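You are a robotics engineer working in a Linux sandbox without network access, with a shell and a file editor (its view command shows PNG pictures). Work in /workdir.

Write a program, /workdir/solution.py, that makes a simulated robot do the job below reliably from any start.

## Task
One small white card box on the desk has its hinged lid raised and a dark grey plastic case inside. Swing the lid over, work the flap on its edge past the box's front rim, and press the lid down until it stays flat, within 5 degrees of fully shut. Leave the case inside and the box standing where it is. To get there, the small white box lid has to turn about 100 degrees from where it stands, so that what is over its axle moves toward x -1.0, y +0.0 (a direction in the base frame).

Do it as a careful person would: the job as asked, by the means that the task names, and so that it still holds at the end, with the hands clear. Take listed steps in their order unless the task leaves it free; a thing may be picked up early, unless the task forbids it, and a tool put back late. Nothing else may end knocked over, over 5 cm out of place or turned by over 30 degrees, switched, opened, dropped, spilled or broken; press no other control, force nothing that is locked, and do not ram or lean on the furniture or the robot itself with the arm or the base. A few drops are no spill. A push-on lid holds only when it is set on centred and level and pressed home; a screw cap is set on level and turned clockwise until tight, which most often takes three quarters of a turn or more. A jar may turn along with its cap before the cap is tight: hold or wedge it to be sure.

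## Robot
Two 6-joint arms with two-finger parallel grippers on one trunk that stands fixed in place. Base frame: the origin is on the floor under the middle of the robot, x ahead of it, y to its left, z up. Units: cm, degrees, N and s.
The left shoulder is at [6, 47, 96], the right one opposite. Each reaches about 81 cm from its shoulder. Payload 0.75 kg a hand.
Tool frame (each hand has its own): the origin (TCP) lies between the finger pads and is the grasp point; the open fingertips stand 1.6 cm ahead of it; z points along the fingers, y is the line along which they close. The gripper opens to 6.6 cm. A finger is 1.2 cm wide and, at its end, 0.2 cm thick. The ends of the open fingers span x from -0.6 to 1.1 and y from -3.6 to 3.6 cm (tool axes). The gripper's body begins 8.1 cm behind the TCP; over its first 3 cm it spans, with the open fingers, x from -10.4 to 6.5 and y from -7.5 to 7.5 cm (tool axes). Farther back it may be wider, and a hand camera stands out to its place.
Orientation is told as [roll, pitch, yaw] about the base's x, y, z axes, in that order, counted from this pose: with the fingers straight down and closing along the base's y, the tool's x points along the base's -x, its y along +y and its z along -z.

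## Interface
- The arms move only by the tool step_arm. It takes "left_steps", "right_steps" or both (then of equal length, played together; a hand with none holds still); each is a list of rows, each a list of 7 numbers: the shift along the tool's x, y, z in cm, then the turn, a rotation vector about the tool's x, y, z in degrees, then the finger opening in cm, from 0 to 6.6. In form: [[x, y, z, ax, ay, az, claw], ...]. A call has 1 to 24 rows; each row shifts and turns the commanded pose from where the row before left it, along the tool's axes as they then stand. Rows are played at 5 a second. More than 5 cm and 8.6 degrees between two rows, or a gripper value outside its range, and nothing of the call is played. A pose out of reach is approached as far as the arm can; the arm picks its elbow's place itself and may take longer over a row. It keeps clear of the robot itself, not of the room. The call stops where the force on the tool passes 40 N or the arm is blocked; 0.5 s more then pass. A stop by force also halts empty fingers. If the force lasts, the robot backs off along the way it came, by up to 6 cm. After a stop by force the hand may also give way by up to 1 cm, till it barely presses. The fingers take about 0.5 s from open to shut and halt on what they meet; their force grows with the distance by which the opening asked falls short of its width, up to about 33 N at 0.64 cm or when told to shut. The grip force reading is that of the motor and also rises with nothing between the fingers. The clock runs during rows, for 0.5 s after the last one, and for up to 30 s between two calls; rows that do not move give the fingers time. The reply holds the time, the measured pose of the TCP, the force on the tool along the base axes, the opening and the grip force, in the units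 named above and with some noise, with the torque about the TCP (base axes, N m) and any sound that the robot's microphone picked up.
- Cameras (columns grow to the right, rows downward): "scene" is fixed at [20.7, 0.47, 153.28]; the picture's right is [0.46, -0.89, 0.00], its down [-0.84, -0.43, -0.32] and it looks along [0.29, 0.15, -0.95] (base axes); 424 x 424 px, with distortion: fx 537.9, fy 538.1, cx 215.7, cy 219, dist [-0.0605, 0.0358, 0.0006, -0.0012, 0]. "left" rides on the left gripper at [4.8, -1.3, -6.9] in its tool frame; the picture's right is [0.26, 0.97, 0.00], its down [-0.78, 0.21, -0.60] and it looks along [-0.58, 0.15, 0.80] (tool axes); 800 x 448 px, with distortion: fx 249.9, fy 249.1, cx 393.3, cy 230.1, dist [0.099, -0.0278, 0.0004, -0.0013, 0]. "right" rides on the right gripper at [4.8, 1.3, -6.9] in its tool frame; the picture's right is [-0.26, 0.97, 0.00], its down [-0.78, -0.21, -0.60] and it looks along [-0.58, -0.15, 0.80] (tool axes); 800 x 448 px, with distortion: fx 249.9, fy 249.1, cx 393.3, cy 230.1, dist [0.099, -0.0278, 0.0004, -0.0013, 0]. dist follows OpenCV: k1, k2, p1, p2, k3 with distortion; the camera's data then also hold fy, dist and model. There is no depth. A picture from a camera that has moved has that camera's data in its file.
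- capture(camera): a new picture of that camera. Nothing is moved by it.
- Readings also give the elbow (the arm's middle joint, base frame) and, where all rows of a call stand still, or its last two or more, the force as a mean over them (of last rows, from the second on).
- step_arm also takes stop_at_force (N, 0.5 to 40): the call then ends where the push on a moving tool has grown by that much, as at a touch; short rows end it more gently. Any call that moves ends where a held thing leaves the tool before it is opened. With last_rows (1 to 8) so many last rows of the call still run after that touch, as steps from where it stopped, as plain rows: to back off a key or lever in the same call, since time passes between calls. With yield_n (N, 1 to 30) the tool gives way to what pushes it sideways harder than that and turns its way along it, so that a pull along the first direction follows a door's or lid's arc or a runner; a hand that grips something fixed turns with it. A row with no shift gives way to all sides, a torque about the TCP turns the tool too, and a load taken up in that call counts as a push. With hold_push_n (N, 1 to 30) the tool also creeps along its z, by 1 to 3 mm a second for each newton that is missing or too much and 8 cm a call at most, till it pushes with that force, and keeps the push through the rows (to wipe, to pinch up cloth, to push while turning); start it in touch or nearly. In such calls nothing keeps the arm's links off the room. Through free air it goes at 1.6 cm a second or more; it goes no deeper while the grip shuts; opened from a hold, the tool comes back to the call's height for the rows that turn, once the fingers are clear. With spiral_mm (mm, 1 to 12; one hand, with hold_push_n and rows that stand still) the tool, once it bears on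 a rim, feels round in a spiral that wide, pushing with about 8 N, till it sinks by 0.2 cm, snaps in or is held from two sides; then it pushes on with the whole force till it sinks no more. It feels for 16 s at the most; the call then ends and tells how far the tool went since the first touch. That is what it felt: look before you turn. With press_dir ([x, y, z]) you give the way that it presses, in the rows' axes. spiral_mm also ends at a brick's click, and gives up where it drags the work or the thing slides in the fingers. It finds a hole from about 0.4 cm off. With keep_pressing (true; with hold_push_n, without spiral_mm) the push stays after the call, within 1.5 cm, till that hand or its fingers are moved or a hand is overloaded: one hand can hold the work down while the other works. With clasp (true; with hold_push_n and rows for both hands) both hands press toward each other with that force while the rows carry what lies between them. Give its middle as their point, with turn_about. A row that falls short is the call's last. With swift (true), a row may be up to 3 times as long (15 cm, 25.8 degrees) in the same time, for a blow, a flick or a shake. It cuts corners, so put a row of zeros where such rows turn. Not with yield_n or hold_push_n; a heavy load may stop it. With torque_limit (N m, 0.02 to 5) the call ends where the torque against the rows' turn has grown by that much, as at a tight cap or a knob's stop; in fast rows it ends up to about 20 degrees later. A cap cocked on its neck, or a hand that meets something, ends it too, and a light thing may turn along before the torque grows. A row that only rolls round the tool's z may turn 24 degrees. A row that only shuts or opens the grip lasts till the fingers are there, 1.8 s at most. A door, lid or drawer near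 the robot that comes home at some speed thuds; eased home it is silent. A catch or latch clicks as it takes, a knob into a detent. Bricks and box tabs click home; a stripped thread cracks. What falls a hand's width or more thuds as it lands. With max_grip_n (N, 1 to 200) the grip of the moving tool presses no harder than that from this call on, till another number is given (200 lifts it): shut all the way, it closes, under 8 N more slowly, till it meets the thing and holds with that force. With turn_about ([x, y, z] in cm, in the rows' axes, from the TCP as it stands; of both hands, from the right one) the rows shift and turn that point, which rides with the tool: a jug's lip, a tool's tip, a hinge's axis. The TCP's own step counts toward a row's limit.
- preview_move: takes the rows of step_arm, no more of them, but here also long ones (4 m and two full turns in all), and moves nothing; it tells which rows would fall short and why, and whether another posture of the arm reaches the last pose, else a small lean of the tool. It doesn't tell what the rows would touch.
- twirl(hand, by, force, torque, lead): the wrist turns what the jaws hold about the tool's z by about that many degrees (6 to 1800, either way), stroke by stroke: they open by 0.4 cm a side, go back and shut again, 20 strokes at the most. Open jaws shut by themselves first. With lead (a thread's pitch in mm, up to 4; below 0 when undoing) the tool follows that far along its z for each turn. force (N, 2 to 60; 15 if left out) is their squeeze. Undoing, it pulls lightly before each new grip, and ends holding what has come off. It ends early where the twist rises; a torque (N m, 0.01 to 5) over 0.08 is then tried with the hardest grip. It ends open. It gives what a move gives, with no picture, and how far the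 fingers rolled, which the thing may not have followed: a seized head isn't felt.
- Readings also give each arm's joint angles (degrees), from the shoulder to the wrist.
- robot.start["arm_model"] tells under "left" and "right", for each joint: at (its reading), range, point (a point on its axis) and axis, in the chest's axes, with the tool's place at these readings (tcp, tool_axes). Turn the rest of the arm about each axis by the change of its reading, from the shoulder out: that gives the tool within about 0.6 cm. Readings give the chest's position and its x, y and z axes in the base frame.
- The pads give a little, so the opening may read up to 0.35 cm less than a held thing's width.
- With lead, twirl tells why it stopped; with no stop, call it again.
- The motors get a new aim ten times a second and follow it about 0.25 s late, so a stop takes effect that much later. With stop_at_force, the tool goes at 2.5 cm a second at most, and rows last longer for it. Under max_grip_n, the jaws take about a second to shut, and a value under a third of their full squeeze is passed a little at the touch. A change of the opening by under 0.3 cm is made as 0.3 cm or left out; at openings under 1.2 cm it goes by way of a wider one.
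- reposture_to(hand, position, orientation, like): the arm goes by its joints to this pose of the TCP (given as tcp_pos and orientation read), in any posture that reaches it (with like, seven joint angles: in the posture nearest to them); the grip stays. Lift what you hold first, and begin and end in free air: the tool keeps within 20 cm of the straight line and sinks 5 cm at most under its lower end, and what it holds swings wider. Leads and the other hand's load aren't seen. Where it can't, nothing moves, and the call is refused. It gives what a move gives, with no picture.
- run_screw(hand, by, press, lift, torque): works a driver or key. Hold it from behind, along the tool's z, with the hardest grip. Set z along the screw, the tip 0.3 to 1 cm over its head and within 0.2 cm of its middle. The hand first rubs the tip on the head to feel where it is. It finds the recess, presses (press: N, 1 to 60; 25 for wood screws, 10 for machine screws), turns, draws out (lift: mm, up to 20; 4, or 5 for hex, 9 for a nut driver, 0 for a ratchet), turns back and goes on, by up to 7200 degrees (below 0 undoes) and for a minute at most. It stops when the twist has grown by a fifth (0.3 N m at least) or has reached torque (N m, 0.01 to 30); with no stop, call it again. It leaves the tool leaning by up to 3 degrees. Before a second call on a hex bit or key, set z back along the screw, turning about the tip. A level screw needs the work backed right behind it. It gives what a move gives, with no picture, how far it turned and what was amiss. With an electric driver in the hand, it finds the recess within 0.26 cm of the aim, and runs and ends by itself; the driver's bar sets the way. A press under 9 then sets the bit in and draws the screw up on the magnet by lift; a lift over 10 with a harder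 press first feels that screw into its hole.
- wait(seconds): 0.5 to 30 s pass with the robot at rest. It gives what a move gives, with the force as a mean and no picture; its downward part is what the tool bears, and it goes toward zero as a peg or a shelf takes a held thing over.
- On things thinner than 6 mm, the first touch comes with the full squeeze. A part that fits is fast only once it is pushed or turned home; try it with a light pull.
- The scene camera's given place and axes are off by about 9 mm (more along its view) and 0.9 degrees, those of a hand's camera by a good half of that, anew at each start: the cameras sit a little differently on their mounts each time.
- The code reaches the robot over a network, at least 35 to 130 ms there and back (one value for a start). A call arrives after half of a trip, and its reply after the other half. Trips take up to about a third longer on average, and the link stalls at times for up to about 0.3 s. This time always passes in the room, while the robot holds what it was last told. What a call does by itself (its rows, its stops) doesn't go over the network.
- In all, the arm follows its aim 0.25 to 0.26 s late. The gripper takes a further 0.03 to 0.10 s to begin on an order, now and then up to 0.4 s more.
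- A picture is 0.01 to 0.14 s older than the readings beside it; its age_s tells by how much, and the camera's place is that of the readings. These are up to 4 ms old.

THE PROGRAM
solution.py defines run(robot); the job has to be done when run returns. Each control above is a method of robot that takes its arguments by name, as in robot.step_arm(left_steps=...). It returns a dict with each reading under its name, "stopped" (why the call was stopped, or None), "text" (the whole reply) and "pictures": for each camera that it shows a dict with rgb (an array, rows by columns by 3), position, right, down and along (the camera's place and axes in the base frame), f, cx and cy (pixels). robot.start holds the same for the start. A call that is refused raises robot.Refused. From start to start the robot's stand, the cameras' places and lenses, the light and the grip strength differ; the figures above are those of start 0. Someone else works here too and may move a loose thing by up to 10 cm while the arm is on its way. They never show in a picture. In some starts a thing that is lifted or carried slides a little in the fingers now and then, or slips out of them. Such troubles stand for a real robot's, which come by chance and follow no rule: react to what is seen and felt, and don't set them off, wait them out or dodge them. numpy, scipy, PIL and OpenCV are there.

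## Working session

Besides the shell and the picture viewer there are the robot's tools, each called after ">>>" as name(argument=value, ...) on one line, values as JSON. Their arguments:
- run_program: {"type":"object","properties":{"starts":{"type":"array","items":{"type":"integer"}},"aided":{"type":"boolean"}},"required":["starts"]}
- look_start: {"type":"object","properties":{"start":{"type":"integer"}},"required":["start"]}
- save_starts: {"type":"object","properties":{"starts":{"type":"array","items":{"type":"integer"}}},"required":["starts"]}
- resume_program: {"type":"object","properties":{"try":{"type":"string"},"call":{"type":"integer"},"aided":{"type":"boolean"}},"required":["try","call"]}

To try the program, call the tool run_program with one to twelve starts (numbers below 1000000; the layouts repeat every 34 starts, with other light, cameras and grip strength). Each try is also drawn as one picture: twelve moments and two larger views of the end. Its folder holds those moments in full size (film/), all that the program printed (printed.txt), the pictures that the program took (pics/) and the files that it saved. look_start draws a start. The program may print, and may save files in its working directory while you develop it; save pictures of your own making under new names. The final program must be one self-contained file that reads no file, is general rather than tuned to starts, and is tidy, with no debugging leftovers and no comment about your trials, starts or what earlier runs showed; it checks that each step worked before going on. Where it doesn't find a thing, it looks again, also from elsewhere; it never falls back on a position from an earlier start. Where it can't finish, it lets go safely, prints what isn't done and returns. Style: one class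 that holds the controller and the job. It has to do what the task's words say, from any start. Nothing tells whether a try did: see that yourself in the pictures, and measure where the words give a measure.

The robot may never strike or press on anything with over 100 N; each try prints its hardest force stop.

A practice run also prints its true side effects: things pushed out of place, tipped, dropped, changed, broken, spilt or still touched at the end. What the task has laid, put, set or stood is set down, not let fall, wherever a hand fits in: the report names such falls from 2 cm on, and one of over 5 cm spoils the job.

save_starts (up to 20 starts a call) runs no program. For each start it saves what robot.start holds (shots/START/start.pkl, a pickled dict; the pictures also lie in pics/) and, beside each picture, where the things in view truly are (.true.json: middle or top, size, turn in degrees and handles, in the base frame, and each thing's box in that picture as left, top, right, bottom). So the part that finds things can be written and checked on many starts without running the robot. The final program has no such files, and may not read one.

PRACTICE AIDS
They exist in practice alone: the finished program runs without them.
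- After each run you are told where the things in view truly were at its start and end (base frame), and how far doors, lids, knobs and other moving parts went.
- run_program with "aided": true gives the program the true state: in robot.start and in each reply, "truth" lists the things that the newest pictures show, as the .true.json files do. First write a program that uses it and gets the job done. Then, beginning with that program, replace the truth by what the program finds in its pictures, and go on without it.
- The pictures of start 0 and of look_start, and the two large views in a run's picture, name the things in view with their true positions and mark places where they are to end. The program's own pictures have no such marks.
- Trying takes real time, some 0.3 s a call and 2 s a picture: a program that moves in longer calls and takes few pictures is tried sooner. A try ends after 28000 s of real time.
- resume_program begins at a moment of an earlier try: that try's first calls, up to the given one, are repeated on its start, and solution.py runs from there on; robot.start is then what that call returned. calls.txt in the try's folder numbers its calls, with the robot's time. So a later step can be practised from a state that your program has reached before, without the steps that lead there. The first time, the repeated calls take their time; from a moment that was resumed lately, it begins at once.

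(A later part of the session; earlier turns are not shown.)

```bash
cd /workdir; cat dev/s1.py
```

```text
"""Shut the small white card box: swing the lid over, tuck its flap in, press it flat.

The arms' readings are too coarse for a flap of one centimetre, so each hand steers by its own
camera, which sees both its fingertips and the edges of the box. The box is lighter than the
flap is stiff, so the left hand backs it while the right hand folds the flap.

Lengths are in cm, angles in degrees. The box frame has its origin under the middle of the box,
x toward the hinge, y to the left and z up.
"""
import contextlib
import itertools
from types import SimpleNamespace

import cv2
import numpy as np
from scipy.spatial.transform import Rotation

HALF = np.array([3.1, 4.6, 1.292])      # half sizes of the tray
RIM = 2 * HALF[2]
CARD = 0.1                              # thickness of the card
HINGE = np.array([3.13, 0.0, 2.652])
LID_LENGTH = 6.2
FOLD = (5.886, -0.066)                  # the flap's fold, along the lid and above it
FLAP_LENGTH, FLAP_HALF = 1.08, 4.14
RAISED, RIM_LID = 100.0, 10.0           # the lid when raised, and when the folded flap meets the rim
FLAT_LID = 1.2                          # the lid gets this low only with the flap inside
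SPLAYED, TUCKED = 36.6, -3.0            # the flap's lean out of square when free, and when inside
SPLAY_RANGE = (-20.0, 40.0)
OPEN = 6.6
DESK_COLOUR = np.array([250.0, 230, 198])

# Points of a finger in tool axes, y counted outward from its pad.
TIP = np.array([0.33, 0.0, 1.5])
CORNER = np.array([0.82, 0.0, 1.5])     # the tip's corner on the camera's side
FINGER_EDGES = np.array([[[0.68, 0, 1.5], [-0.02, 0, 1.5]],
                         [[-0.21, 0.01, 1.36], [-1.34, 0.31, -2.0]],
                         [[0.84, 0.24, 1.41], [1.46, 1.39, -1.5]]])
FINGER_HULLS = (np.array([[0.82, 0, 1.5], [0.82, 0.2, 1.5], [-0.16, 0, 1.5], [-2.6, 0.63, -5.6],
                          [1.9, 0, -3.5], [1.85, 2.1, -3.3], [0, 2.4, -5.8]]),
                np.array([[1.8, 0.1, -3.1], [1.8, 2.4, -3.1], [2.5, 0.1, -4.4], [2.5, 2.7, -4.4],
                          [2.5, 0.1, -6.2], [2.5, 2.7, -6.2], [0, 2.4, -5.8], [0, 0.1, -5.8]]))


# ---------------------------------------------------------------- geometry

def turn(vector):
    return Rotation.from_rotvec(np.asarray(vector, float), degrees=True).as_matrix()


def turn_vector(matrix):
    return Rotation.from_matrix(matrix).as_rotvec(degrees=True)


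def heading(matrix):
    return np.degrees(np.arctan2(matrix[1, 0] - matrix[0, 1], matrix[0, 0] + matrix[1, 1]))


def aim(yaw, dip, roll=0.0):
    """Tool axes for fingers that point along yaw and dip under the level; unrolled, the camera is below."""
    return turn([0, 0, yaw]) @ turn([0, 90 + dip, 0]) @ turn([0, 0, roll])


def on_lid(lid, along, above=0.0, y=0.0):
    """The point that lies so far from the hinge along the lid and so far above it."""
    return HINGE + turn([0, lid, 0]) @ [-along, y, above]


def on_flap(lid, splay, down, out=0.0, y=0.0):
    """The point that lies so far down the flap from its fold and so far out from it."""
    return on_lid(lid, *FOLD, y) + turn([0, lid + splay, 0]) @ [-out, 0, -down]


# ---------------------------------------------------------------- pictures

def camera_axes(pic):
    return Rotation.from_matrix(np.c_[pic["right"], pic["down"], pic["along"]]).as_matrix()


def project(pic, points):
    """Pixels of points given in the camera's axes."""
    z = np.maximum(points[..., 2], 1e-3)
    x, y = points[..., 0] / z, points[..., 1] / z
    r2 = np.minimum(x * x + y * y, 3.5)
    k1, k2, p1, p2, k3 = pic["dist"]
    gain = 1 + r2 * (k1 + r2 * (k2 + r2 * k3))
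    return np.stack([pic["cx"] + pic["f"] * (x * gain + 2 * p1 * x * y + p2 * (r2 + 2 * x * x)),
                     pic["cy"] + pic["fy"] * (y * gain + p1 * (r2 + 2 * y * y) + 2 * p2 * x * y)], -1)


def desk_colour(pic):
    colours = pic["rgb"][::4, ::4].reshape(-1, 3)
    return np.median(colours[colours.sum(1) >= 0.8 * np.percentile(colours.sum(1), 92)], axis=0)


def blurred(pic, sigma):
    """The picture, smoothed, with its brightness and colour cast evened out by the desk's colour."""
    gain = DESK_COLOUR / np.maximum(desk_colour(pic), 30)
    gain = np.minimum(gain, 1.1 * gain[2])      # Where the desk is burnt out, white is to stay white.
    return cv2.GaussianBlur((pic["rgb"] * gain).astype(np.float32), (0, 0), sigma)


def sample(image, pixels):
    flat = np.clip(pixels, -9, 9999).reshape(-1, pixels.shape[-2], 2).astype(np.float32)
    return cv2.remap(image, flat, None, cv2.INTER_LINEAR).reshape(*pixels.shape[:-1], -1)


def clear_view(pic):
    view = np.zeros(pic["rgb"].shape[:2], np.float32)
    view[5:-5, 5:-5] = 1
    return view


def coolness(colour):
    return (colour[..., 2] - colour[..., 0]) / (colour[..., 2] + colour[..., 0] + 20)


def finger_step(inner, outer):
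    """How much a pair of colours looks like a dark finger before a lighter ground, 0 to 1."""
    a, b = inner.mean(-1), outer.mean(-1)
    return np.clip(4 * (b - a) / (b + a + 40) - 0.3, 0, 1) * np.clip((b - 80) / 40, 0, 1) * (a < 150)


def card_step(inner, outer):
    """How much a pair of colours looks like white card before a darker or warmer ground, 0 to 1."""
    a, b = inner.mean(-1), outer.mean(-1)
    step = np.hypot(8 * np.maximum(coolness(inner) - coolness(outer), 0),
                    6 * np.maximum(a - b, 0) / (a + b + 40))
    return np.tanh(step) * np.clip((a - 50) / 50, 0, 1) * np.clip((coolness(inner) + 0.14) / 0.08, 0, 1)


def edge_normals(see, points, along, outward):
    """Pixels of edge points, and the edges' outward normals in the picture."""
    pixels = see(points)
    normals = (see(points + 0.01 * along) - pixels)[:, ::-1] * [-1, 1]
    normals /= np.linalg.norm(normals, axis=1, keepdims=True) + 1e-12
    side = (normals * (see(points + 0.01 * outward) - pixels)).sum(1, keepdims=True)
    return pixels, normals * np.sign(side)


def nearest_edges(image, pixels, normals, reach, step):
    """Where the picture's edges cross the normals, and how strong they are."""
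    offsets = np.arange(-reach - 2, reach + 2.01, 0.5)
    across, along = pixels[:, None] + offsets[None, :, None] * normals[:, None], normals[:, None, ::-1] * [-1, 1]
    colours = np.mean([sample(image, across + k * along) for k in (-2, 0, 2)], axis=0)
    slope = np.linalg.norm(colours[:, 5:-3] - colours[:, 3:-5], axis=-1)
    offsets = offsets[4:-4]
    peak = np.zeros(slope.shape, bool)
    peak[:, 1:-1] = (slope[:, 1:-1] >= slope[:, :-2]) & (slope[:, 1:-1] > slope[:, 2:])
    strength = step(colours[:, :-8], colours[:, 8:]) * np.tanh(slope / 12) * peak
    best = np.clip((strength * np.exp(-(offsets / reach) ** 2)).argmax(1), 1, len(offsets) - 2)
    rows = np.arange(len(pixels))
    a, b, c = slope[rows, best - 1], slope[rows, best], slope[rows, best + 1]
    found = offsets[best] + 0.5 * np.clip(0.5 * (a - c) / np.minimum(a - 2 * b + c, -1e-6), -1, 1)
    return pixels + found[:, None] * normals, strength[rows, best]


def adjust(model, x, prior, spread, targets, normals, weights, scale):
    """Robust least squares: the parameters that bring the model's pixels onto the edges, and the misses."""
    def misses(x):
        return ((model(x) - targets) * normals).sum(1)

    for _ in range(3):
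        miss = misses(x)
        jac = np.stack([(misses(x + 1e-3 * e) - miss) / 1e-3 for e in np.eye(len(x))], 1)
        w = weights / (1 + (miss / scale) ** 2) ** 2 / scale ** 2
        x = x - np.linalg.solve(jac.T @ (jac * w[:, None]) + np.diag(spread ** -2.0),
                                jac.T @ (w * miss) + (x - prior) / spread ** 2)
    return x, misses(x)


# ---------------------------------------------------------------- the fingers in their camera

def finger_point(point, side, width):
    return point * [1, side, 1] + [0, side * width / 2, 0]


def fit_fingers(pic, eye, axes, width):
    """The camera's place and axes in the tool frame, from the open fingers' outline; None if it is unclear."""
    points, along, outward, labels = [], [], [], []
    for label, (side, (k, count)) in enumerate(itertools.product((-1, 1), enumerate((8, 20, 20)))):
        ends = finger_point(FINGER_EDGES[k], side, width)
        points.append(np.linspace(*ends, count))
        along.append(np.tile(ends[1] - ends[0], (count, 1)))
        outward.append(points[-1] - finger_point(np.array([0.3, 0.2, -1.0]), side, width))
        labels += [label] * count
    points, along, outward = np.vstack(points), np.vstack(along), np.vstack(outward)

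    def see(x, p=points):
        return project(pic, (p - eye - x[:3]) @ turn(x[3:]) @ axes)

    x, spread = np.zeros(6), np.full(6, 0.5)
    normals = edge_normals(lambda p: see(x, p), points, along, outward)[1]
    shifts = np.array(list(itertools.product(np.arange(-1.4, 1.41, 0.14), repeat=3)))
    pixels, image = project(pic, (points - eye - shifts[:, None]) @ axes), blurred(pic, 1.5)
    score = finger_step(sample(image, pixels - 3 * normals), sample(image, pixels + 3 * normals))
    x[:3] = shifts[score.sum(1).argmax()]
    image = blurred(pic, 0.7)
    for reach in (8, 6, 4, 3):
        pixels, normals = edge_normals(lambda p: see(x, p), points, along, outward)
        targets, strength = nearest_edges(image, pixels, normals, reach, finger_step)
        x, miss = adjust(see, x, np.zeros(6), spread, targets, normals, 3 * strength, reach / 3)
    hits = np.bincount(labels, (np.abs(miss) < 1) & (strength > 0.2)).reshape(2, 3)
    fit_fingers.dbg = hits
    if (hits < [4, 6, 10]).any():
        return None
    return eye + x[:3], turn(x[3:]) @ axes


def view_past_fingers(pic, eye, axes, width):
    view = clear_view(pic)
    for side, hull in itertools.product((-1, 1), FINGER_HULLS):
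        corners = (finger_point(hull, side, width) - eye) @ axes
        points = np.vstack([np.linspace(a, b, 12) for a, b in itertools.combinations(corners, 2)])
        outline = project(pic, points[points[:, 2] > 0.35 * np.linalg.norm(points, axis=1)])
        cv2.fillConvexPoly(view, cv2.convexHull(outline.round().astype(np.int32)), 0)
    return cv2.erode(view, np.ones((7, 7), np.uint8))


# ---------------------------------------------------------------- the box in a camera

def box_parts(lid, splay):
    """Middle, axes and half sizes of the tray, the lid and the flap."""
    return [(np.array([0, 0, HALF[2]]), np.eye(3), HALF),
            (on_lid(lid, LID_LENGTH / 2), turn([0, lid, 0]), np.array([LID_LENGTH / 2, HALF[1], 0.06])),
            (on_flap(lid, splay, FLAP_LENGTH / 2), turn([0, lid + splay, 0]),
             np.array([0.06, FLAP_HALF, FLAP_LENGTH / 2]))]


def ray_entry(part, eye, points):
    """At what share of the way to each point the line of sight enters a part, and across which axis."""
    middle, axes, half = part
    origin, ray = (eye - middle) @ axes, (points - eye) @ axes + 1e-9
    first, second = (-half - origin) / ray, (half - origin) / ray
    near = np.minimum(first, second)
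    hit = (near.max(1) < np.maximum(first, second).min(1)) & (near.max(1) > 0)
    return np.where(hit, near.max(1), np.inf), near.argmax(1)


def box_edges(eye, lid, splay):
    """Points on the edges at which the eye sees card before something else."""
    parts, found = box_parts(lid, splay), []
    for index, (middle, axes, half) in enumerate(parts):
        local_eye = (eye - middle) @ axes
        if index == 0:      # The back wall lies in shadow, so the card seems to end before it.
            local_eye[0] = min(local_eye[0], half[0] - CARD)
        for k, sign_a, sign_b in itertools.product(range(3), (-1, 1), (-1, 1)):
            a, b, count = (k + 1) % 3, (k + 2) % 3, int(2 * half[k] / 0.22)
            if count < 2:
                continue
            local = np.zeros((count, 3))
            local[:, k] = ((np.arange(count) + 0.5) / count * 2 - 1) * half[k]
            local[:, a], local[:, b] = sign_a * half[a], sign_b * half[b]
            # A rim stands out against the dark inside, unless the wall's inner face shows.
            rim = (index == 0 and k != 2 and local[0, 2] > 0 and local_eye[2] > half[2]
                   and half[1 - k] - local_eye[1 - k] * np.sign(local[0, 1 - k]) < 0.3 * (local_eye[2] - half[2]))
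            outline = (sign_a * local_eye[a] > half[a]) != (sign_b * local_eye[b] > half[b])
            at_hinge = k == 1 and local[0, 0] > 0 and (lid > 45 if index == 1 else index == 0 and local[0, 2] > 0)
            if at_hinge or not (rim or outline):
                continue
            away = local @ axes.T
            if rim:
                away = np.zeros((count, 3))
                away[:, 1 - k] = -np.sign(local[0, 1 - k])
                local = local + CARD * away
            points = middle + local @ axes.T
            outward = np.cross(axes[:, k], points - eye)
            outward *= (np.sign((outward * away).sum(1)) / np.linalg.norm(outward, axis=1))[:, None]
            shown = np.ones(count, bool)
            for other in {0, 1, 2} - {index}:
                shown &= ray_entry(parts[other], eye, points)[0] > 1 - 0.12 / np.linalg.norm(eye - middle)
                beside, face = ray_entry(parts[other], eye, points + 0.1 * outward)
                shown &= np.isinf(beside) | ((other == 0) & (face == 2))
            found.append(np.c_[np.full(count, index), local, np.tile(axes[:, k], (count, 1)), outward][shown])
    found = np.vstack(found)
    return SimpleNamespace(part=found[:, 0].astype(int), local=found[:, 1:4], along=found[:, 4:7],
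                           outward=found[:, 7:])


def edge_points(edges, lid, splay):
    middles, axes, _ = (np.array(v)[edges.part] for v in zip(*box_parts(lid, splay)))
    return middles + np.einsum("nij,nj->ni", axes, edges.local)


def fit_box(pic, view, guesses, spread, search):
    """Lay the box's edges on a picture.

    Each guess is (eye, axes, lid, splay), with the camera in the box frame; the one that suits
    best when shifted by up to `search` pixels is refined. `spread` is the doubt in the box's
    shift, its turn, the lid and the splay.
    """
    gap = 2.5 + search / 35
    steps = np.arange(-int(search / gap * 1.3), int(search / gap * 1.3) + 1) * gap / 1.3
    shifts = np.array(list(itertools.product(steps, steps)))
    image, best = blurred(pic, gap / 2), (-np.inf,)
    for guess in guesses:
        eye, axes, lid, splay = guess
        edges = box_edges(eye, lid, splay)
        pixels, normals = edge_normals(lambda p: project(pic, (p - eye) @ axes),
                                       edge_points(edges, lid, splay), edges.along, edges.outward)
        tried, across = pixels[::2] + shifts[:, None], gap * normals[::2]
        score = card_step(sample(image, tried - across), sample(image, tried + across)) - 0.3
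        score = (score * sample(view, tried)[..., 0]).sum(1) - 2 * (shifts ** 2).sum(1) / search ** 2
        if score.max() > best[0]:
            best = score.max(), guess, edges, pixels + shifts[score.argmax()], normals
    _, (eye, axes, lid, splay), edges, targets, normals = best

    def camera(x):
        return turn(x[3:6]) @ eye + x[:3], turn(x[3:6]) @ axes

    def see(x, points=None):
        place, frame = camera(x)
        return project(pic, ((edge_points(edges, x[6], x[7]) if points is None else points) - place) @ frame)

    prior, spread = np.r_[np.zeros(6), lid, splay], np.array(spread, float)
    x = adjust(see, prior, prior, spread * np.r_[np.ones(6), 0.01, 0.01], targets, normals,
               sample(view, targets)[:, 0] * 100 + 1, 60.0)[0]
    image = blurred(pic, 0.7)
    for reach in (10, 8, 6, 5, 4, 3):
        edges = box_edges(camera(x)[0], x[6], x[7])
        pixels, normals = edge_normals(lambda p: see(x, p), edge_points(edges, x[6], x[7]),
                                       edges.along, edges.outward)
        targets, strength = nearest_edges(image, pixels, normals, reach, card_step)
        shown = sample(view, pixels)[:, 0] * sample(view, targets)[:, 0] > 0.5
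        x, miss = adjust(see, x, prior, spread, targets, normals, strength * shown, reach / 3)
        x[7] = np.clip(x[7], *SPLAY_RANGE)
    hit = (np.abs(miss) < 1) & (strength > 0.2) & shown
    # A lid that lies over the tray shows its white top; dark spots there count as misses.
    top = see(x, np.array([on_lid(x[6], along, 0, y) for along in range(1, 6) for y in range(-3, 4)]))
    dark = (sample(image, top).mean(-1) < 135) & (sample(view, top)[:, 0] > 0.5) & (x[6] < 45)
    count, (place, frame) = shown.sum() + 3 * dark.sum(), camera(x)
    return SimpleNamespace(eye=place, axes=frame, lid=x[6], splay=x[7], hits=np.bincount(edges.part, hit, 3),
                           shown=np.bincount(edges.part, shown, 3), dbg=(pixels, shown, hit),  # DBG
                           share=hit.sum() / max(count, 1), score=3 * hit.sum() - count)


def seek_box(pic, view, eye, axes, states):
    """The best fit of the box when the camera's place is known only to some centimetres."""
    fits = []
    for scale in (0.88, 0.96, 1.04, 1.12):
        guesses = [(eye * scale, turn(eye / np.linalg.norm(eye) * roll) @ axes, *state)
                   for roll in (-5, 0, 5) for state in states]
        fit = fit_box(pic, view, guesses, [3, 3, 3, 8, 8, 8, 4, 3], 80)
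        fits.append(fit_box(pic, view, [(fit.eye, fit.axes, fit.lid, fit.splay)], [1, 1, 1, 4, 4, 4, 4, 3], 10))
    return max(fits, key=lambda fit: fit.score)


def open_trays(pic):
    """Place and heading, in the base frame, of each dark oblong that could be the open tray seen from above."""
    image, found = blurred(pic, 0.6), []
    matrix = np.array([[pic["f"], 0, pic["cx"]], [0, pic["fy"], pic["cy"]], [0, 0, 1]])
    for limit in (130, 105, 155, 80):
        dark = ((image.mean(-1) < limit) & (coolness(image) > -0.06)).astype(np.uint8)
        dark = cv2.morphologyEx(dark, cv2.MORPH_OPEN, np.ones((5, 5), np.uint8))
        for outline in cv2.findContours(dark, cv2.RETR_EXTERNAL, cv2.CHAIN_APPROX_NONE)[0]:
            if cv2.contourArea(outline) < 250:
                continue
            rays = cv2.undistortPoints(outline.astype(float), matrix, np.asarray(pic["dist"], float))[:, 0]
            rays = np.c_[rays, np.ones(len(rays))] @ camera_axes(pic).T
            if rays[:, 2].max() > -0.3:
                continue
            flat = (rays[:, :2] / -rays[:, 2:]).astype(np.float32)
            middle, size, angle = cv2.minAreaRect(flat)
            yaw = (angle + (90 if size[0] > size[1] else 0) + 90) % 180 - 90
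            drop = np.sqrt(8.6 * 5.5 / (size[0] * size[1]))
            place = pic["position"] + drop * np.r_[middle, -1] - [0, 0, RIM]
            if (1.25 < max(size) / min(size) < 2.1 and cv2.contourArea(flat) > 0.75 * size[0] * size[1]
                    and 20 < place[0] < 75 and abs(place[1]) < 40 and 50 < place[2] < 92
                    and all(np.linalg.norm(place[:2] - other[:2]) > 3 for other, _ in found)):
                found.append((place, yaw))
    return found
```

```bash
cd /workdir; cp dev/final_v1.py solution.py; cat dev/dv.py; echo -----; cat dev/dbg.py; echo -----; cat dev/x3.py; echo -----; cat dev/post.py; echo ----; cat dev/seq.py; echo ---; cat dev/tl.sh; cat dev/lg.py
```

```text
import pickle, json
def draw(pic,fit,s=2,view=None):
    im=pic['rgb'][...,::-1].copy()
    if view is not None: im[cv2.morphologyEx(view,cv2.MORPH_GRADIENT,np.ones((2,2)))>0]=(255,255,0)
    im=cv2.resize(im,None,fx=s,fy=s,interpolation=cv2.INTER_CUBIC)
    if fit is not None:
      for p,ok,g in zip(*fit.dbg):
        if np.abs(p).max()<3000: cv2.circle(im,tuple(np.round((p+0.5)*s-0.5).astype(int)),1,(0,200,0) if g else (0,0,255) if ok else (255,0,255),-1)
    return im
def loadpic(f):
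    p=json.load(open(f.replace('.png','.json'))); p={k:np.array(v) if isinstance(v,list) else v for k,v in p.items()}
    p['rgb']=cv2.imread(f)[...,::-1].copy(); return p
def grid(ims,c,out='/tmp/m.png'):
    ims=list(ims)
    while len(ims)%c: ims.append(ims[0]*0)
    cv2.imwrite(out,np.vstack([np.hstack(ims[i:i+c]) for i in range(0,len(ims),c)]))
def things(t):
    if t is None: return {}
    if isinstance(t,dict): t=t.get('things',t)
    return {a['name']:a for a in t}
-----


_fit_box=fit_box; CUR=[None]
def fit_box(*a):
    f=_fit_box(*a); self=CUR[0]; self.n+=1; f.n=self.n; f.args=a
    return f
class Dbg(BoxCloser):
    def __init__(self,robot):
        CUR[0]=self; me=self
        class R:
            def __getattr__(s,k): return getattr(robot,k)
            def capture(s,camera):
                d=robot.capture(camera=camera); me.T=things(d.get('truth')); me.cam=camera; me.desk.append(int(desk_colour(d['pictures'][camera]).min())); return d
        self.desk=[]; super().__init__(R())
    def keep(self,f):
        a=f.args; pickle.dump(({k:v for k,v in a[0].items()},a[1]>0.5,*a[2:],{k:v for k,v in self.T.items() if 'white' in k},self.cam,self.stage),open(f'fit_{f.n:03d}.pkl','wb'))
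    n=0; T={}; SAVE=True
    def capture(self,camera):
        self.desk=[]; return super().capture(camera)
    def tell(self):
        T=self.T; b=T.get('small white box',{});l=T.get('small white box lid',{});f=T.get('small white box tuck flap',{})
        return f"TRUE {b.get('centre')} {b.get('yaw')} lid {l.get('now')} splay {-f.get('now',np.nan)}" if T else ''
    def out(self,*a):
        with open('log.txt','a') as f: print(*a,file=f)
    def find_box(self,camera):
        r=super().find_box(camera); self.out(camera,r,None if self.place is None else self.place.round(1),round(self.yaw,1),self.tell()); return r
    def look(self,hand,*a,**k):
        pt=self.NAIL if hand is self.right else TIP
        p0=self.where(hand,pt)[0]; n0=self.n; err=None
        try: super().look(hand,*a,**k)
        except RuntimeError as e: err=e
        r=err is None; f=self.lastfit; p=self.where(hand,pt)[0]; self.keep(f)
        d=(p-on_lid(f.lid,*FOLD,p[1]))@turn([0,f.lid+f.splay,0])
        self.out(f"  #{f.n} {hand.name[0]}",'ok ' if r else 'BAD',f"lid {f.lid:.1f} sp {f.splay:.0f}",f.hits.astype(int),f.shown.astype(int),'at',p.round(2),'d',(p-p0).round(2),'s %.2f o %.2f'%(-d[2],-d[0]) if abs(d[0])<1 and hand is self.right else '','skew',turn_vector(hand.skew).round(1),'fits',self.n-n0,self.desk,self.tell())
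        if err: raise err
    def travel(self,hand,*a,**k):
        j0=self.joints(hand); up,dn=hand.lag_up.copy(),hand.lag_down.copy()
        r=super().travel(hand,*a,**k)
        with open('joints.jsonl','a') as f: print(json.dumps(dict(h=hand.name,t=self.reading['t'],j0=j0.tolist(),j=self.joints(hand).tolist(),o=hand.order_joints.tolist(),up=up.tolist(),dn=dn.tolist(),stage=self.stage)),file=f)
        return r
    def move(self,hand,*places,point=TIP,**k):
        r=super().move(hand,*places,point=point,**k)
        snd=[l for l in self.reading['text'].split('\n') if any(w in l.lower() for w in('sound','heard','click','micro'))]
        self.out(f"t={self.reading['t']:.1f} {hand.name[0]} ->",np.round(places[-1],2),'err',(self.where(hand,point)[0]-places[-1]).round(2),self.reading['stopped'] or '',snd or '',('L',self.where(self.left)[0].round(2)) if self.stage=='tuck_flap' else '')
        return r
    def choose_stance(self,hand):
        super().choose_stance(hand); k=[i for i,a in enumerate(hand.stances) if a is hand.stance][0]; self.out('stance',hand.name,k)
        if k: print(hand.name,'stance',k,end='; ')
    def far_corner(self):
        r=super().far_corner(); self.out('corner',r.round(3)); return r
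    stage=''
def _wrap(name):
    def f(self,*a,**k):
        self.stage=name; self.out('==',name); r=getattr(BoxCloser,name)(self,*a,**k)
        if name in('tuck_flap','survey','lift_lid','swing_lid'): print(name[:5],'' if r is None else r,f'{self.lid:.1f}/{self.splay:.0f}',self.T and '(%s/%s)'%(self.T.get('small white box lid',{}).get('now'),self.T.get('small white box tuck flap',{}).get('now')) or '',end='; ')
        return r
    setattr(Dbg,name,f)
for _n in 'search take_posts survey swing_lid back_box tuck_flap press_lid return_to_posts withdraw'.split(): _wrap(_n)
-----

def run(robot):
    Dbg(robot).run()
-----
import sys,glob,os
exec(open(os.environ.get('S1','/workdir/dev/s1.py')).read()); exec(open('/workdir/dev/dv.py').read())
np.set_printoptions(precision=2,suppress=True,linewidth=220)
d=sys.argv[1]; box=np.array(eval(sys.argv[2]),float)
def P(n): return loadpic(glob.glob(f'{d}/pics/{n:03d}_right.png')[0])
eye0=np.array([4.8,1.3,-6.9]); cam0=Rotation.from_matrix(np.c_[[-0.26,0.97,0],[-0.78,-0.21,-0.6],[-0.58,-0.15,0.8]]).as_matrix()
p=P(5); E,C=fit_fingers({**p,'rgb':np.maximum(p['rgb'],P(0)['rgb'])},eye0,cam0,6.59); print('mount',E)
NAIL=finger_point(CORNER,1,1.1); prev=None; ims=[]
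for a in sys.argv[3:]:
    n,lids,splays=a.split('/'); pic=P(int(n)); states=list(itertools.product(eval(lids+','),eval(splays+',')))
    view=view_past_fingers(pic,E,C,1.1); tool=camera_axes(pic)@cam0.T; tip=pic['position']+tool@(TIP-eye0)
    if prev is None: tp,ta=tip-box,tool
    else: tp,ta=prev[0]+tip-prev[2],prev[1]@prev[3].T@tool
    e,ax=tp+ta@(E-TIP),ta@C
    f=seek_box(pic,view,e,ax,states) if prev is None else fit_box(pic,view,[(e,ax,*s) for s in states],[0.4,0.4,0.4,0.5,0.5,2,3,5],16)
    s=seek_box(pic,view,e,ax,states)
    def nail(f): t=f.axes@C.T; return f.eye+t@(NAIL-E)
    print(n,'expected',tp+ta@(NAIL-TIP),'fit',nail(f),'lid %.1f sp %.0f'%(f.lid,f.splay),f.hits,f.shown,'%.2f %d'%(f.share,f.score),'yaw %.1f'%heading(tool@C@f.axes.T),'| seek',nail(s),'%.1f %.2f %d'%(s.lid,s.share,s.score))
    t=f.axes@C.T; prev=(f.eye-t@(E-TIP),t,tip,tool)
    im=draw(pic,f,2,view)[:500,400:1200].copy(); cv2.putText(im,n,(5,20),0,0.7,(0,255,255),2); ims.append(im)
grid(ims[-6:],2)
----
import sys,cv2,numpy as np,glob
d=sys.argv[1]; ims=[]
for n in sys.argv[2:]:
    f=glob.glob(f'{d}/pics/{int(n):03d}_*.png')[0]; im=cv2.imread(f)
    im=im[:300,200:600].copy() if im.shape[1]==800 else cv2.resize(im,(400,300))
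    cv2.putText(im,f[-13:-4],(5,20),0,0.6,(0,255,255),2); ims.append(im)
while len(ims)%4: ims.append(ims[0]*0)
cv2.imwrite('/tmp/m.png',np.vstack([np.hstack(ims[i:i+4]) for i in range(0,len(ims),4)]))
---
#!/bin/bash
for d in "$@"; do echo "## $d"; awk '/== tuck_flap/{p=1} /== return_to/{p=0} p' /workdir/runs/$d/log.txt | sed -e 's/\] \[[ 0-9]*\] at/] at/' -e 's/ d \[[^]]*\]//' -e 's/skew \[[^]]*\]//' -e 's/  */ /g' | cut -c1-150; done
import re,sys,numpy as np,collections
D=collections.defaultdict(list)
for d in sys.argv[1:]:
    stage=''
    for l in open(d+'/log.txt'):
        if l.startswith('=='): stage=l.split()[1]
        m=re.match(r'\s+#(\d+) (\w) (ok |BAD) lid (\S+) sp (\S+) \[([^]]*)\] \[([^]]*)\] at \[([^]]*)\] d \[([^]]*)\].*skew \[([^]]*)\]',l)
        if m:
            h,s,dd,sk=(np.array(m.group(i).split(),float) for i in (6,7,9,10))
            if m.group(3)=='BAD': print(d,l[:70].strip()); continue
            D[stage,m.group(2)].append((h[0]/s[0],h.sum()/s.sum(),h[0],np.linalg.norm(dd),np.hypot(*sk[:2]),d[5:]+':'+m.group(1)))
for k,v in sorted(D.items()):
    a=np.array([x[:5] for x in v])
    print('%-11s %s n=%3d tray %.2f %.2f all %.2f %.2f minhits %3d maxjump %.1f maxtilt %.1f'%(*k,len(v),a[:,0].min(),np.percentile(a[:,0],5),a[:,1].min(),np.percentile(a[:,1],5),a[:,2].min(),a[:,3].max(),a[:,4].max()),v[a[:,0].argmin()][5],v[a[:,1].argmin()][5],v[a[:,3].argmax()][5])
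```

```bash
cd /workdir; ls runs/033_start2049 runs/033_start2049/pics | head -150; cat runs/033_start2049/printed.txt; cut -c1-160 runs/033_start2049/calls.txt | head -130
```

```text
runs/033_start2049:
calls.txt
film
film.png
pics
printed.txt
solution.py

runs/033_start2049/pics:
000_left.json
000_left.png
000_right.json
000_right.png
000_scene.json
000_scene.png
003_scene.json
003_scene.png
005_right.json
005_right.png
008_left.json
008_left.png
010_right.json
010_right.png
014_left.json
014_left.png
017_right.json
017_right.png
018_left.json
018_left.png
023_left.json
023_left.png
027_right.json
027_right.png
029_right.json
029_right.png
033_left.json
033_left.png
035_right.json
035_right.png
037_right.json
037_right.png
040_right.json
040_right.png
042_right.json
042_right.png
044_right.json
044_right.png
047_right.json
047_right.png
049_right.json
049_right.png
051_right.json
051_right.png
054_right.json
054_right.png
056_right.json
056_right.png
065_right.json
065_right.png
066_left.json
066_left.png
069_left.json
069_left.png
074_left.json
074_left.png
076_right.json
076_right.png
078_right.json
078_right.png
081_right.json
081_right.png
083_right.json
083_right.png
085_right.json
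085_right.png
088_right.json
088_right.png
090_right.json
090_right.png
092_right.json
092_right.png
095_right.json
095_right.png
097_right.json
097_right.png
099_right.json
099_right.png
102_right.json
102_right.png
104_right.json
104_right.png
113_scene.json
113_scene.png
116_scene.json
116_scene.png
119_scene.json
119_scene.png
122_scene.json
122_scene.png
Drawing back: the right camera does not show the box where it was.
Drawing back: the box is out of the right hand's reach.
Drawing back: the box is out of the right hand's reach.
Drawing back: the box is out of the right hand's reach.
Drawing back: the box is out of the right hand's reach.
Not done: the box is not known to be shut, as the box is out of the right hand's reach.
1 1.8 s step_arm
2 3.2 s step_arm
3 3.3 s capture
4 8.1 s step_arm
5 8.2 s capture
6 11.8 s step_arm
7 11.9 s capture
8 14.2 s step_arm
9 14.3 s capture
10 17.8 s step_arm
11 19.6 s step_arm
12 19.7 s capture
13 22.9 s step_arm
14 23.0 s capture
15 24.1 s capture
16 26.5 s step_arm
17 27.9 s step_arm
18 29.3 s step_arm
19 29.5 s capture
20 31.4 s step_arm
21 36.0 s step_arm
22 36.1 s capture
23 38.1 s step_arm
24 38.2 s capture
25 39.7 s step_arm
26 41.1 s step_arm
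27 41.2 s capture
28 43.5 s step_arm
29 43.6 s capture
30 45.3 s step_arm
31 45.4 s capture
32 46.5 s step_arm
33 46.7 s capture
34 47.8 s step_arm
35 47.9 s capture
36 50.2 s step_arm
37 50.3 s capture
38 52.3 s step_arm
39 52.4 s capture
40 53.9 s step_arm
41 53.9 s capture
42 56.4 s step_arm
43 56.5 s capture
44 58.6 s step_arm
45 58.7 s capture
46 60.7 s step_arm
47 60.8 s capture
48 70.1 s step_arm
49 73.7 s step_arm
50 75.2 s step_arm
51 77.0 s step_arm
52 78.3 s step_arm
53 79.9 s step_arm
54 79.9 s capture
55 87.3 s capture
56 89.5 s step_arm
57 89.6 s capture
58 90.8 s step_arm
59 92.2 s step_arm
60 94.2 s step_arm
61 94.3 s capture
62 96.6 s step_arm
63 96.7 s capture
64 98.4 s step_arm
65 98.6 s capture
66 99.7 s step_arm
67 99.8 s capture
68 100.9 s step_arm
69 101.0 s capture
70 103.6 s step_arm
71 103.7 s capture
72 105.9 s step_arm
73 105.9 s capture
74 107.5 s step_arm
75 107.5 s capture
76 110.2 s step_arm
77 110.3 s capture
78 112.6 s step_arm
79 112.6 s capture
80 114.7 s step_arm
81 114.7 s capture
82 117.0 s step_arm
83 117.0 s capture
84 119.5 s step_arm
85 119.5 s capture
86 122.6 s step_arm
87 122.6 s capture
88 133.5 s step_arm
89 139.0 s step_arm
90 140.4 s step_arm
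91 142.0 s step_arm
92 146.6 s step_arm
93 148.0 s step_arm
94 148.1 s capture
95 149.3 s step_arm
96 150.1 s step_arm
97 150.2 s capture
98 151.3 s step_arm
99 152.1 s step_arm
100 152.2 s capture
101 153.4 s step_arm
102 154.2 s step_arm
103 154.3 s capture
104 155.5 s step_arm
105 156.3 s step_arm
```

```bash
cd /workdir; python3 dev/seq.py runs/033_start2049 29 33 35 37 40 42 44 47 49 51 54 56 65 66 69 74
```

```text
(no output)
```

View /tmp/m.png

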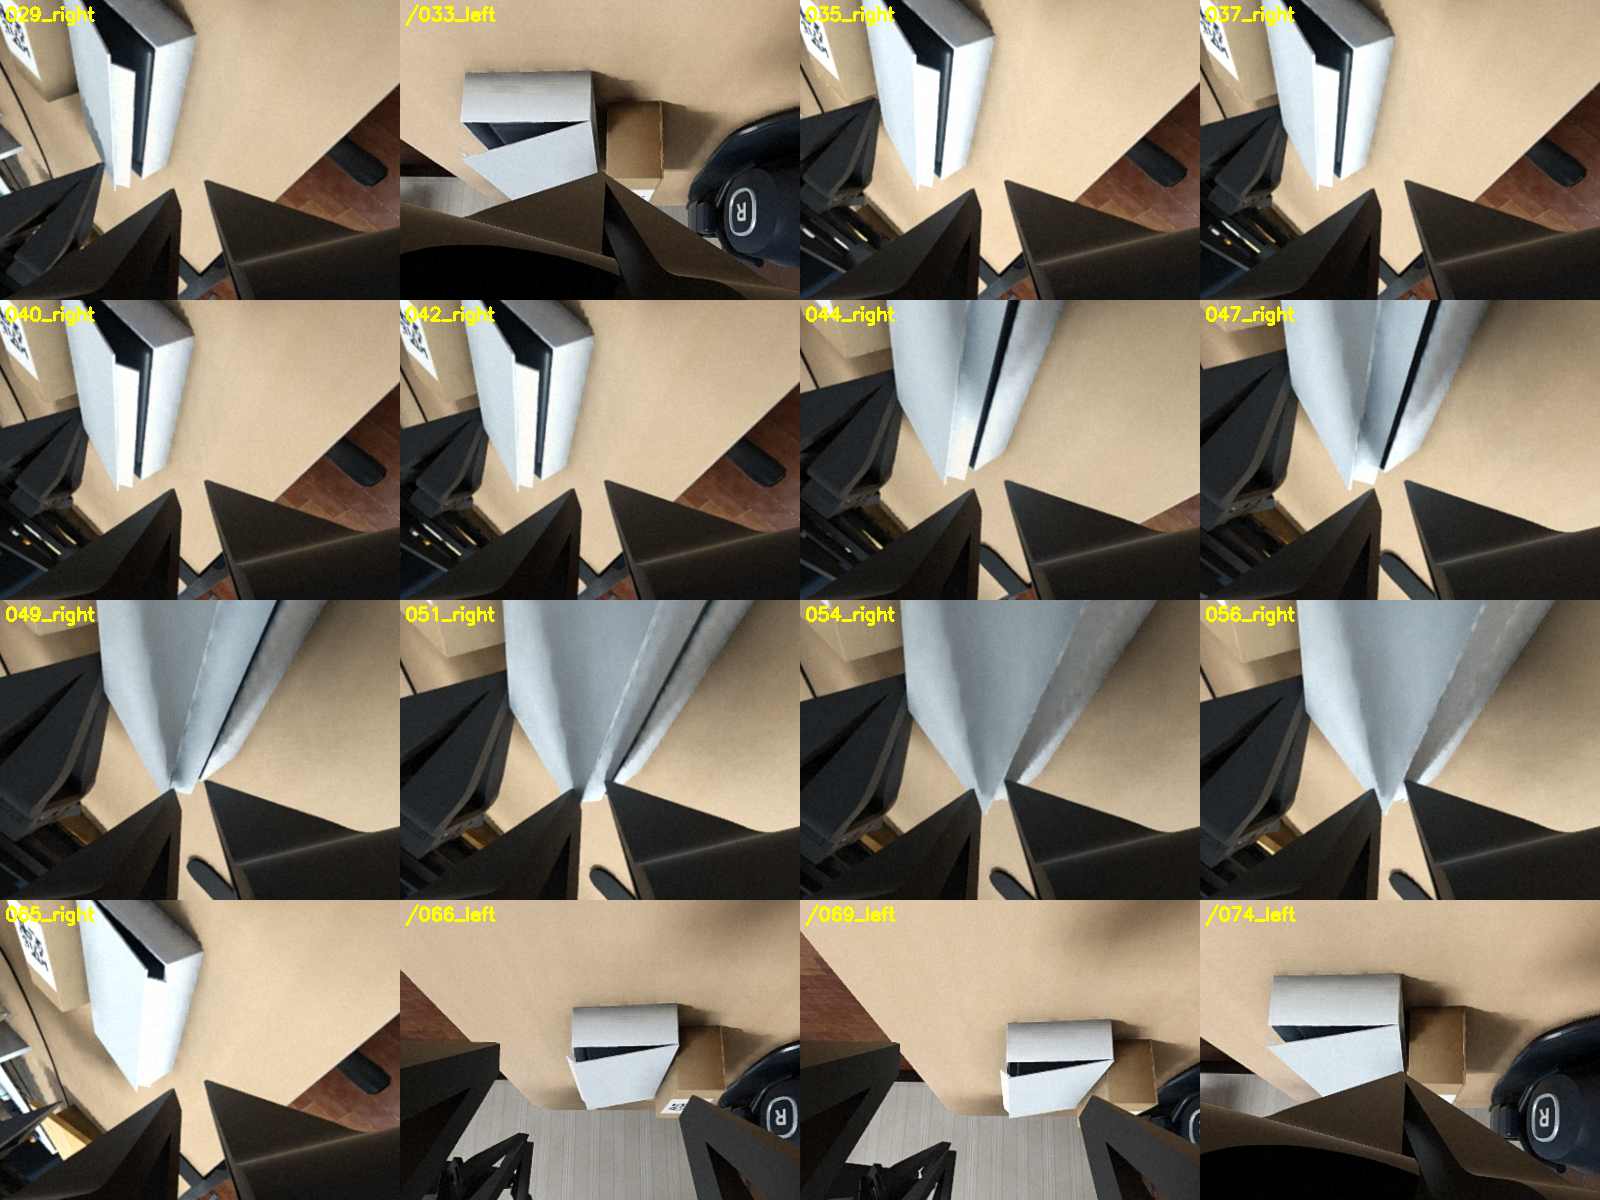

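```bash
cd /workdir; python3 dev/post.py runs/033_start2049 50.4,6.0,70.65 42/20/36 44/20/36 47/20/36 49/20/36 51/20,18,16/15,22,29,36 54/18,16.5,15,13.5/-18,-10,-2,6,14 56/15,13.5,12,10.5,9/-18,-12,-6
```

```text
mount [ 4.68  1.2  -6.75]
42 expected [-9.81 -3.42  5.95] fit [-8.95 -4.3   5.75] lid 17.4 sp 37 [118.  77.  43.] [118.  78.  44.] 0.99 474 yaw 3.1 | seek [-8.95 -4.3   5.75] 17.4 0.99 474
44 expected [-5.99  0.24  5.11] fit [-5.92  0.25  5.01] lid 17.2 sp 36 [78. 50. 36.] [78. 50. 36.] 1.00 328 yaw 3.1 | seek [-5.92  0.25  5.01] 17.2 1.00 328
47 expected [-4.7   2.21  4.  ] fit [-4.66  2.25  3.96] lid 17.4 sp 37 [65. 45. 31.] [67. 45. 31.] 0.99 280 yaw 2.9 | seek [-4.66  2.24  3.96] 17.4 0.99 280
49 expected [-3.69  2.72  3.9 ] fit [-3.7   2.75  3.89] lid 17.6 sp 36 [61. 40. 30.] [62. 40. 30.] 0.99 261 yaw 2.9 | seek [-3.7   2.75  3.89] 17.6 0.99 261
51 expected [-2.93  2.59  3.62] fit [-2.99  2.63  3.66] lid 16.1 sp 13 [56. 38. 23.] [57. 38. 24.] 0.98 232 yaw 2.8 | seek [-2.99  2.66  3.67] 16.2 0.99 235
54 expected [-2.8   2.66  3.51] fit [-2.87  2.67  3.5 ] lid 11.7 sp -20 [33. 59. 21.] [56. 66. 26.] 0.76 191 yaw 2.9 | seek [-2.81  2.77  3.6 ] 13.4 0.82 213
56 expected [-2.78  2.7   3.37] fit [-2.88  2.66  3.35] lid 10.4 sp -20 [32. 55. 20.] [56. 66. 25.] 0.73 174 yaw 3.0 | seek [-2.79  2.8   3.51] 13.1 0.78 198
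```

View /tmp/m.png

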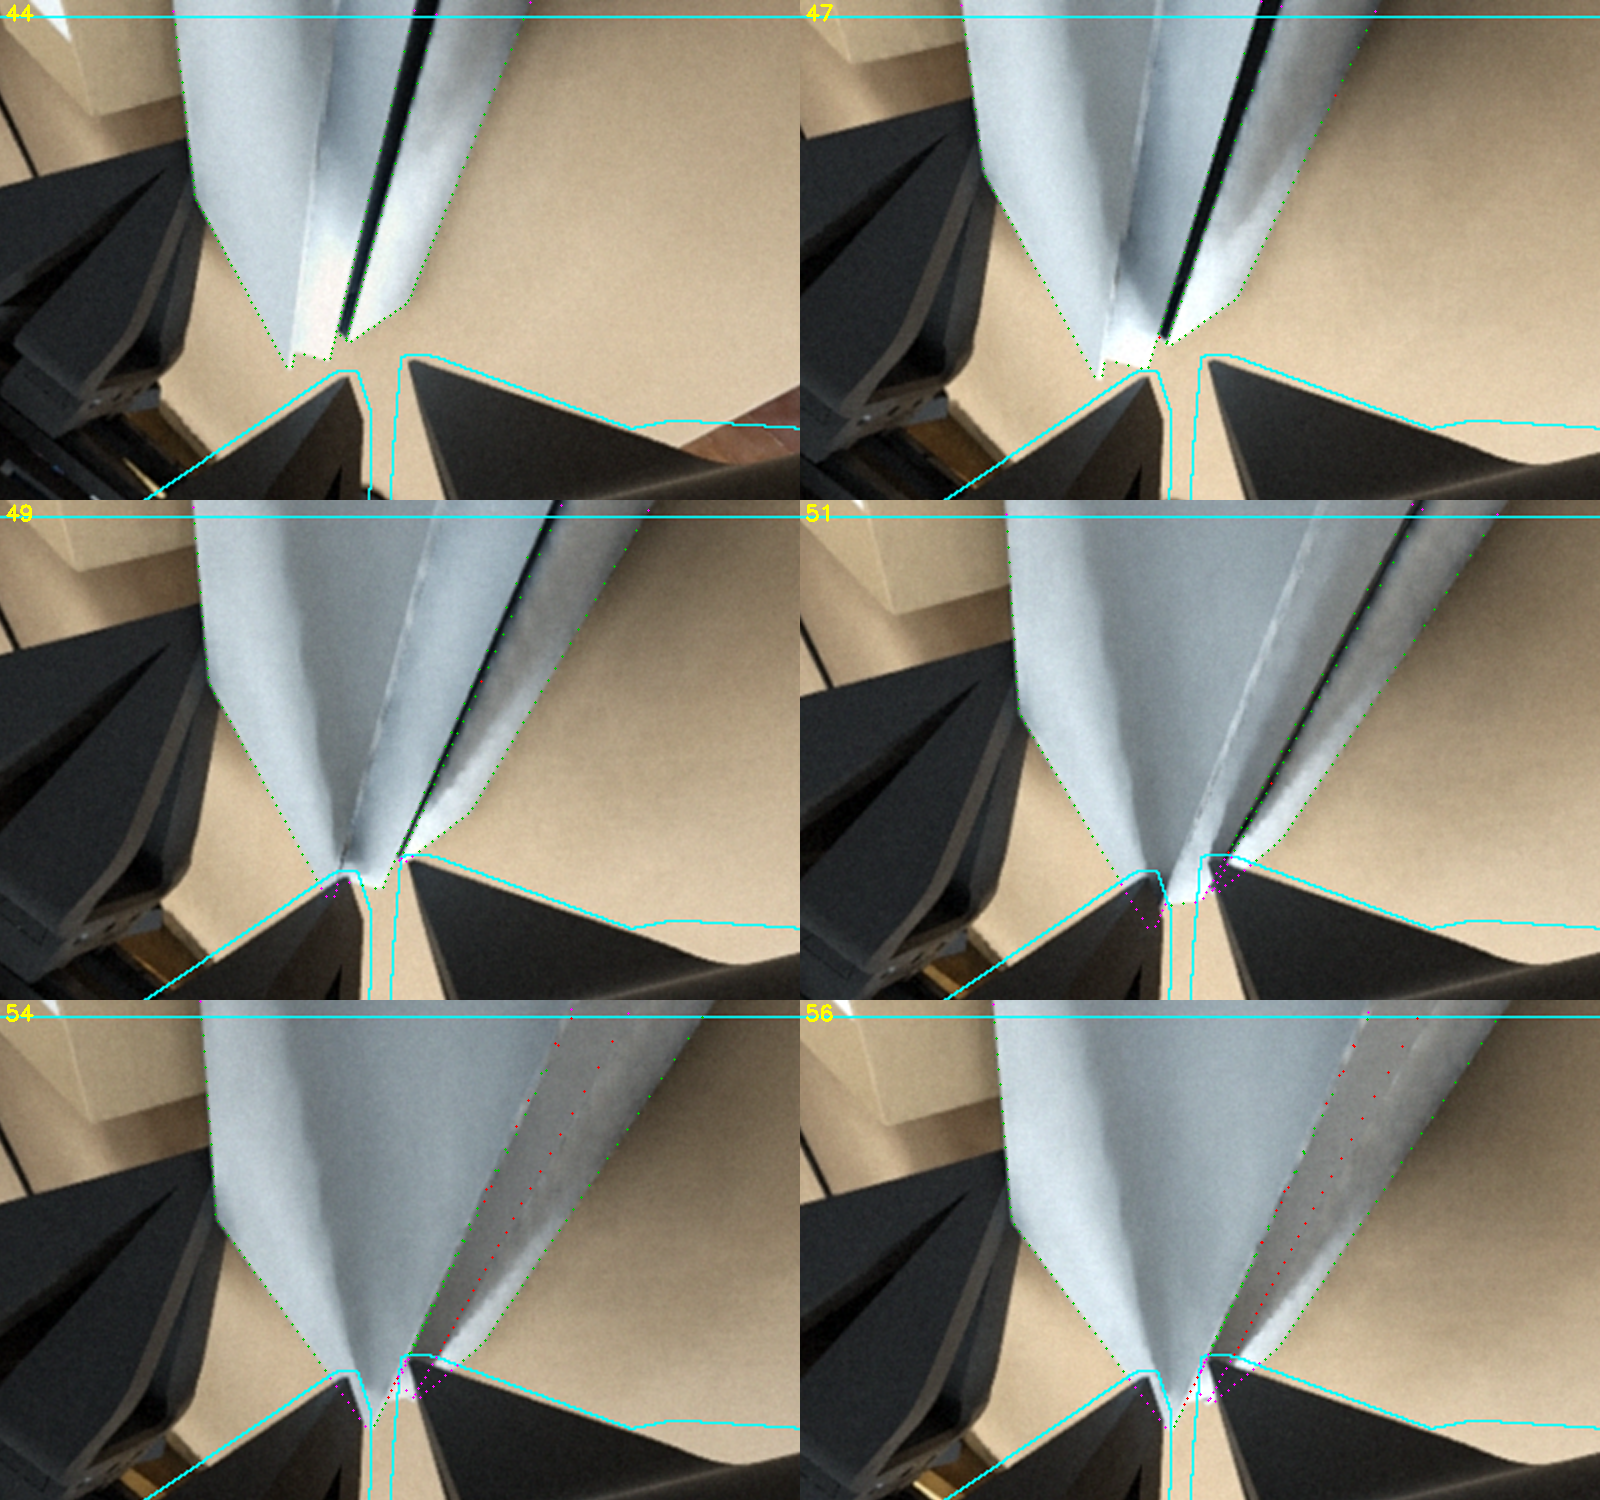

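>>> save_starts(starts=[2049,2052])

```text
shots/2049: start.pkl, pics/000_scene.true.json, pics/000_right.true.json, pics/000_left.true.json
shots/2052: start.pkl, pics/000_scene.true.json, pics/000_right.true.json, pics/000_left.true.json
```

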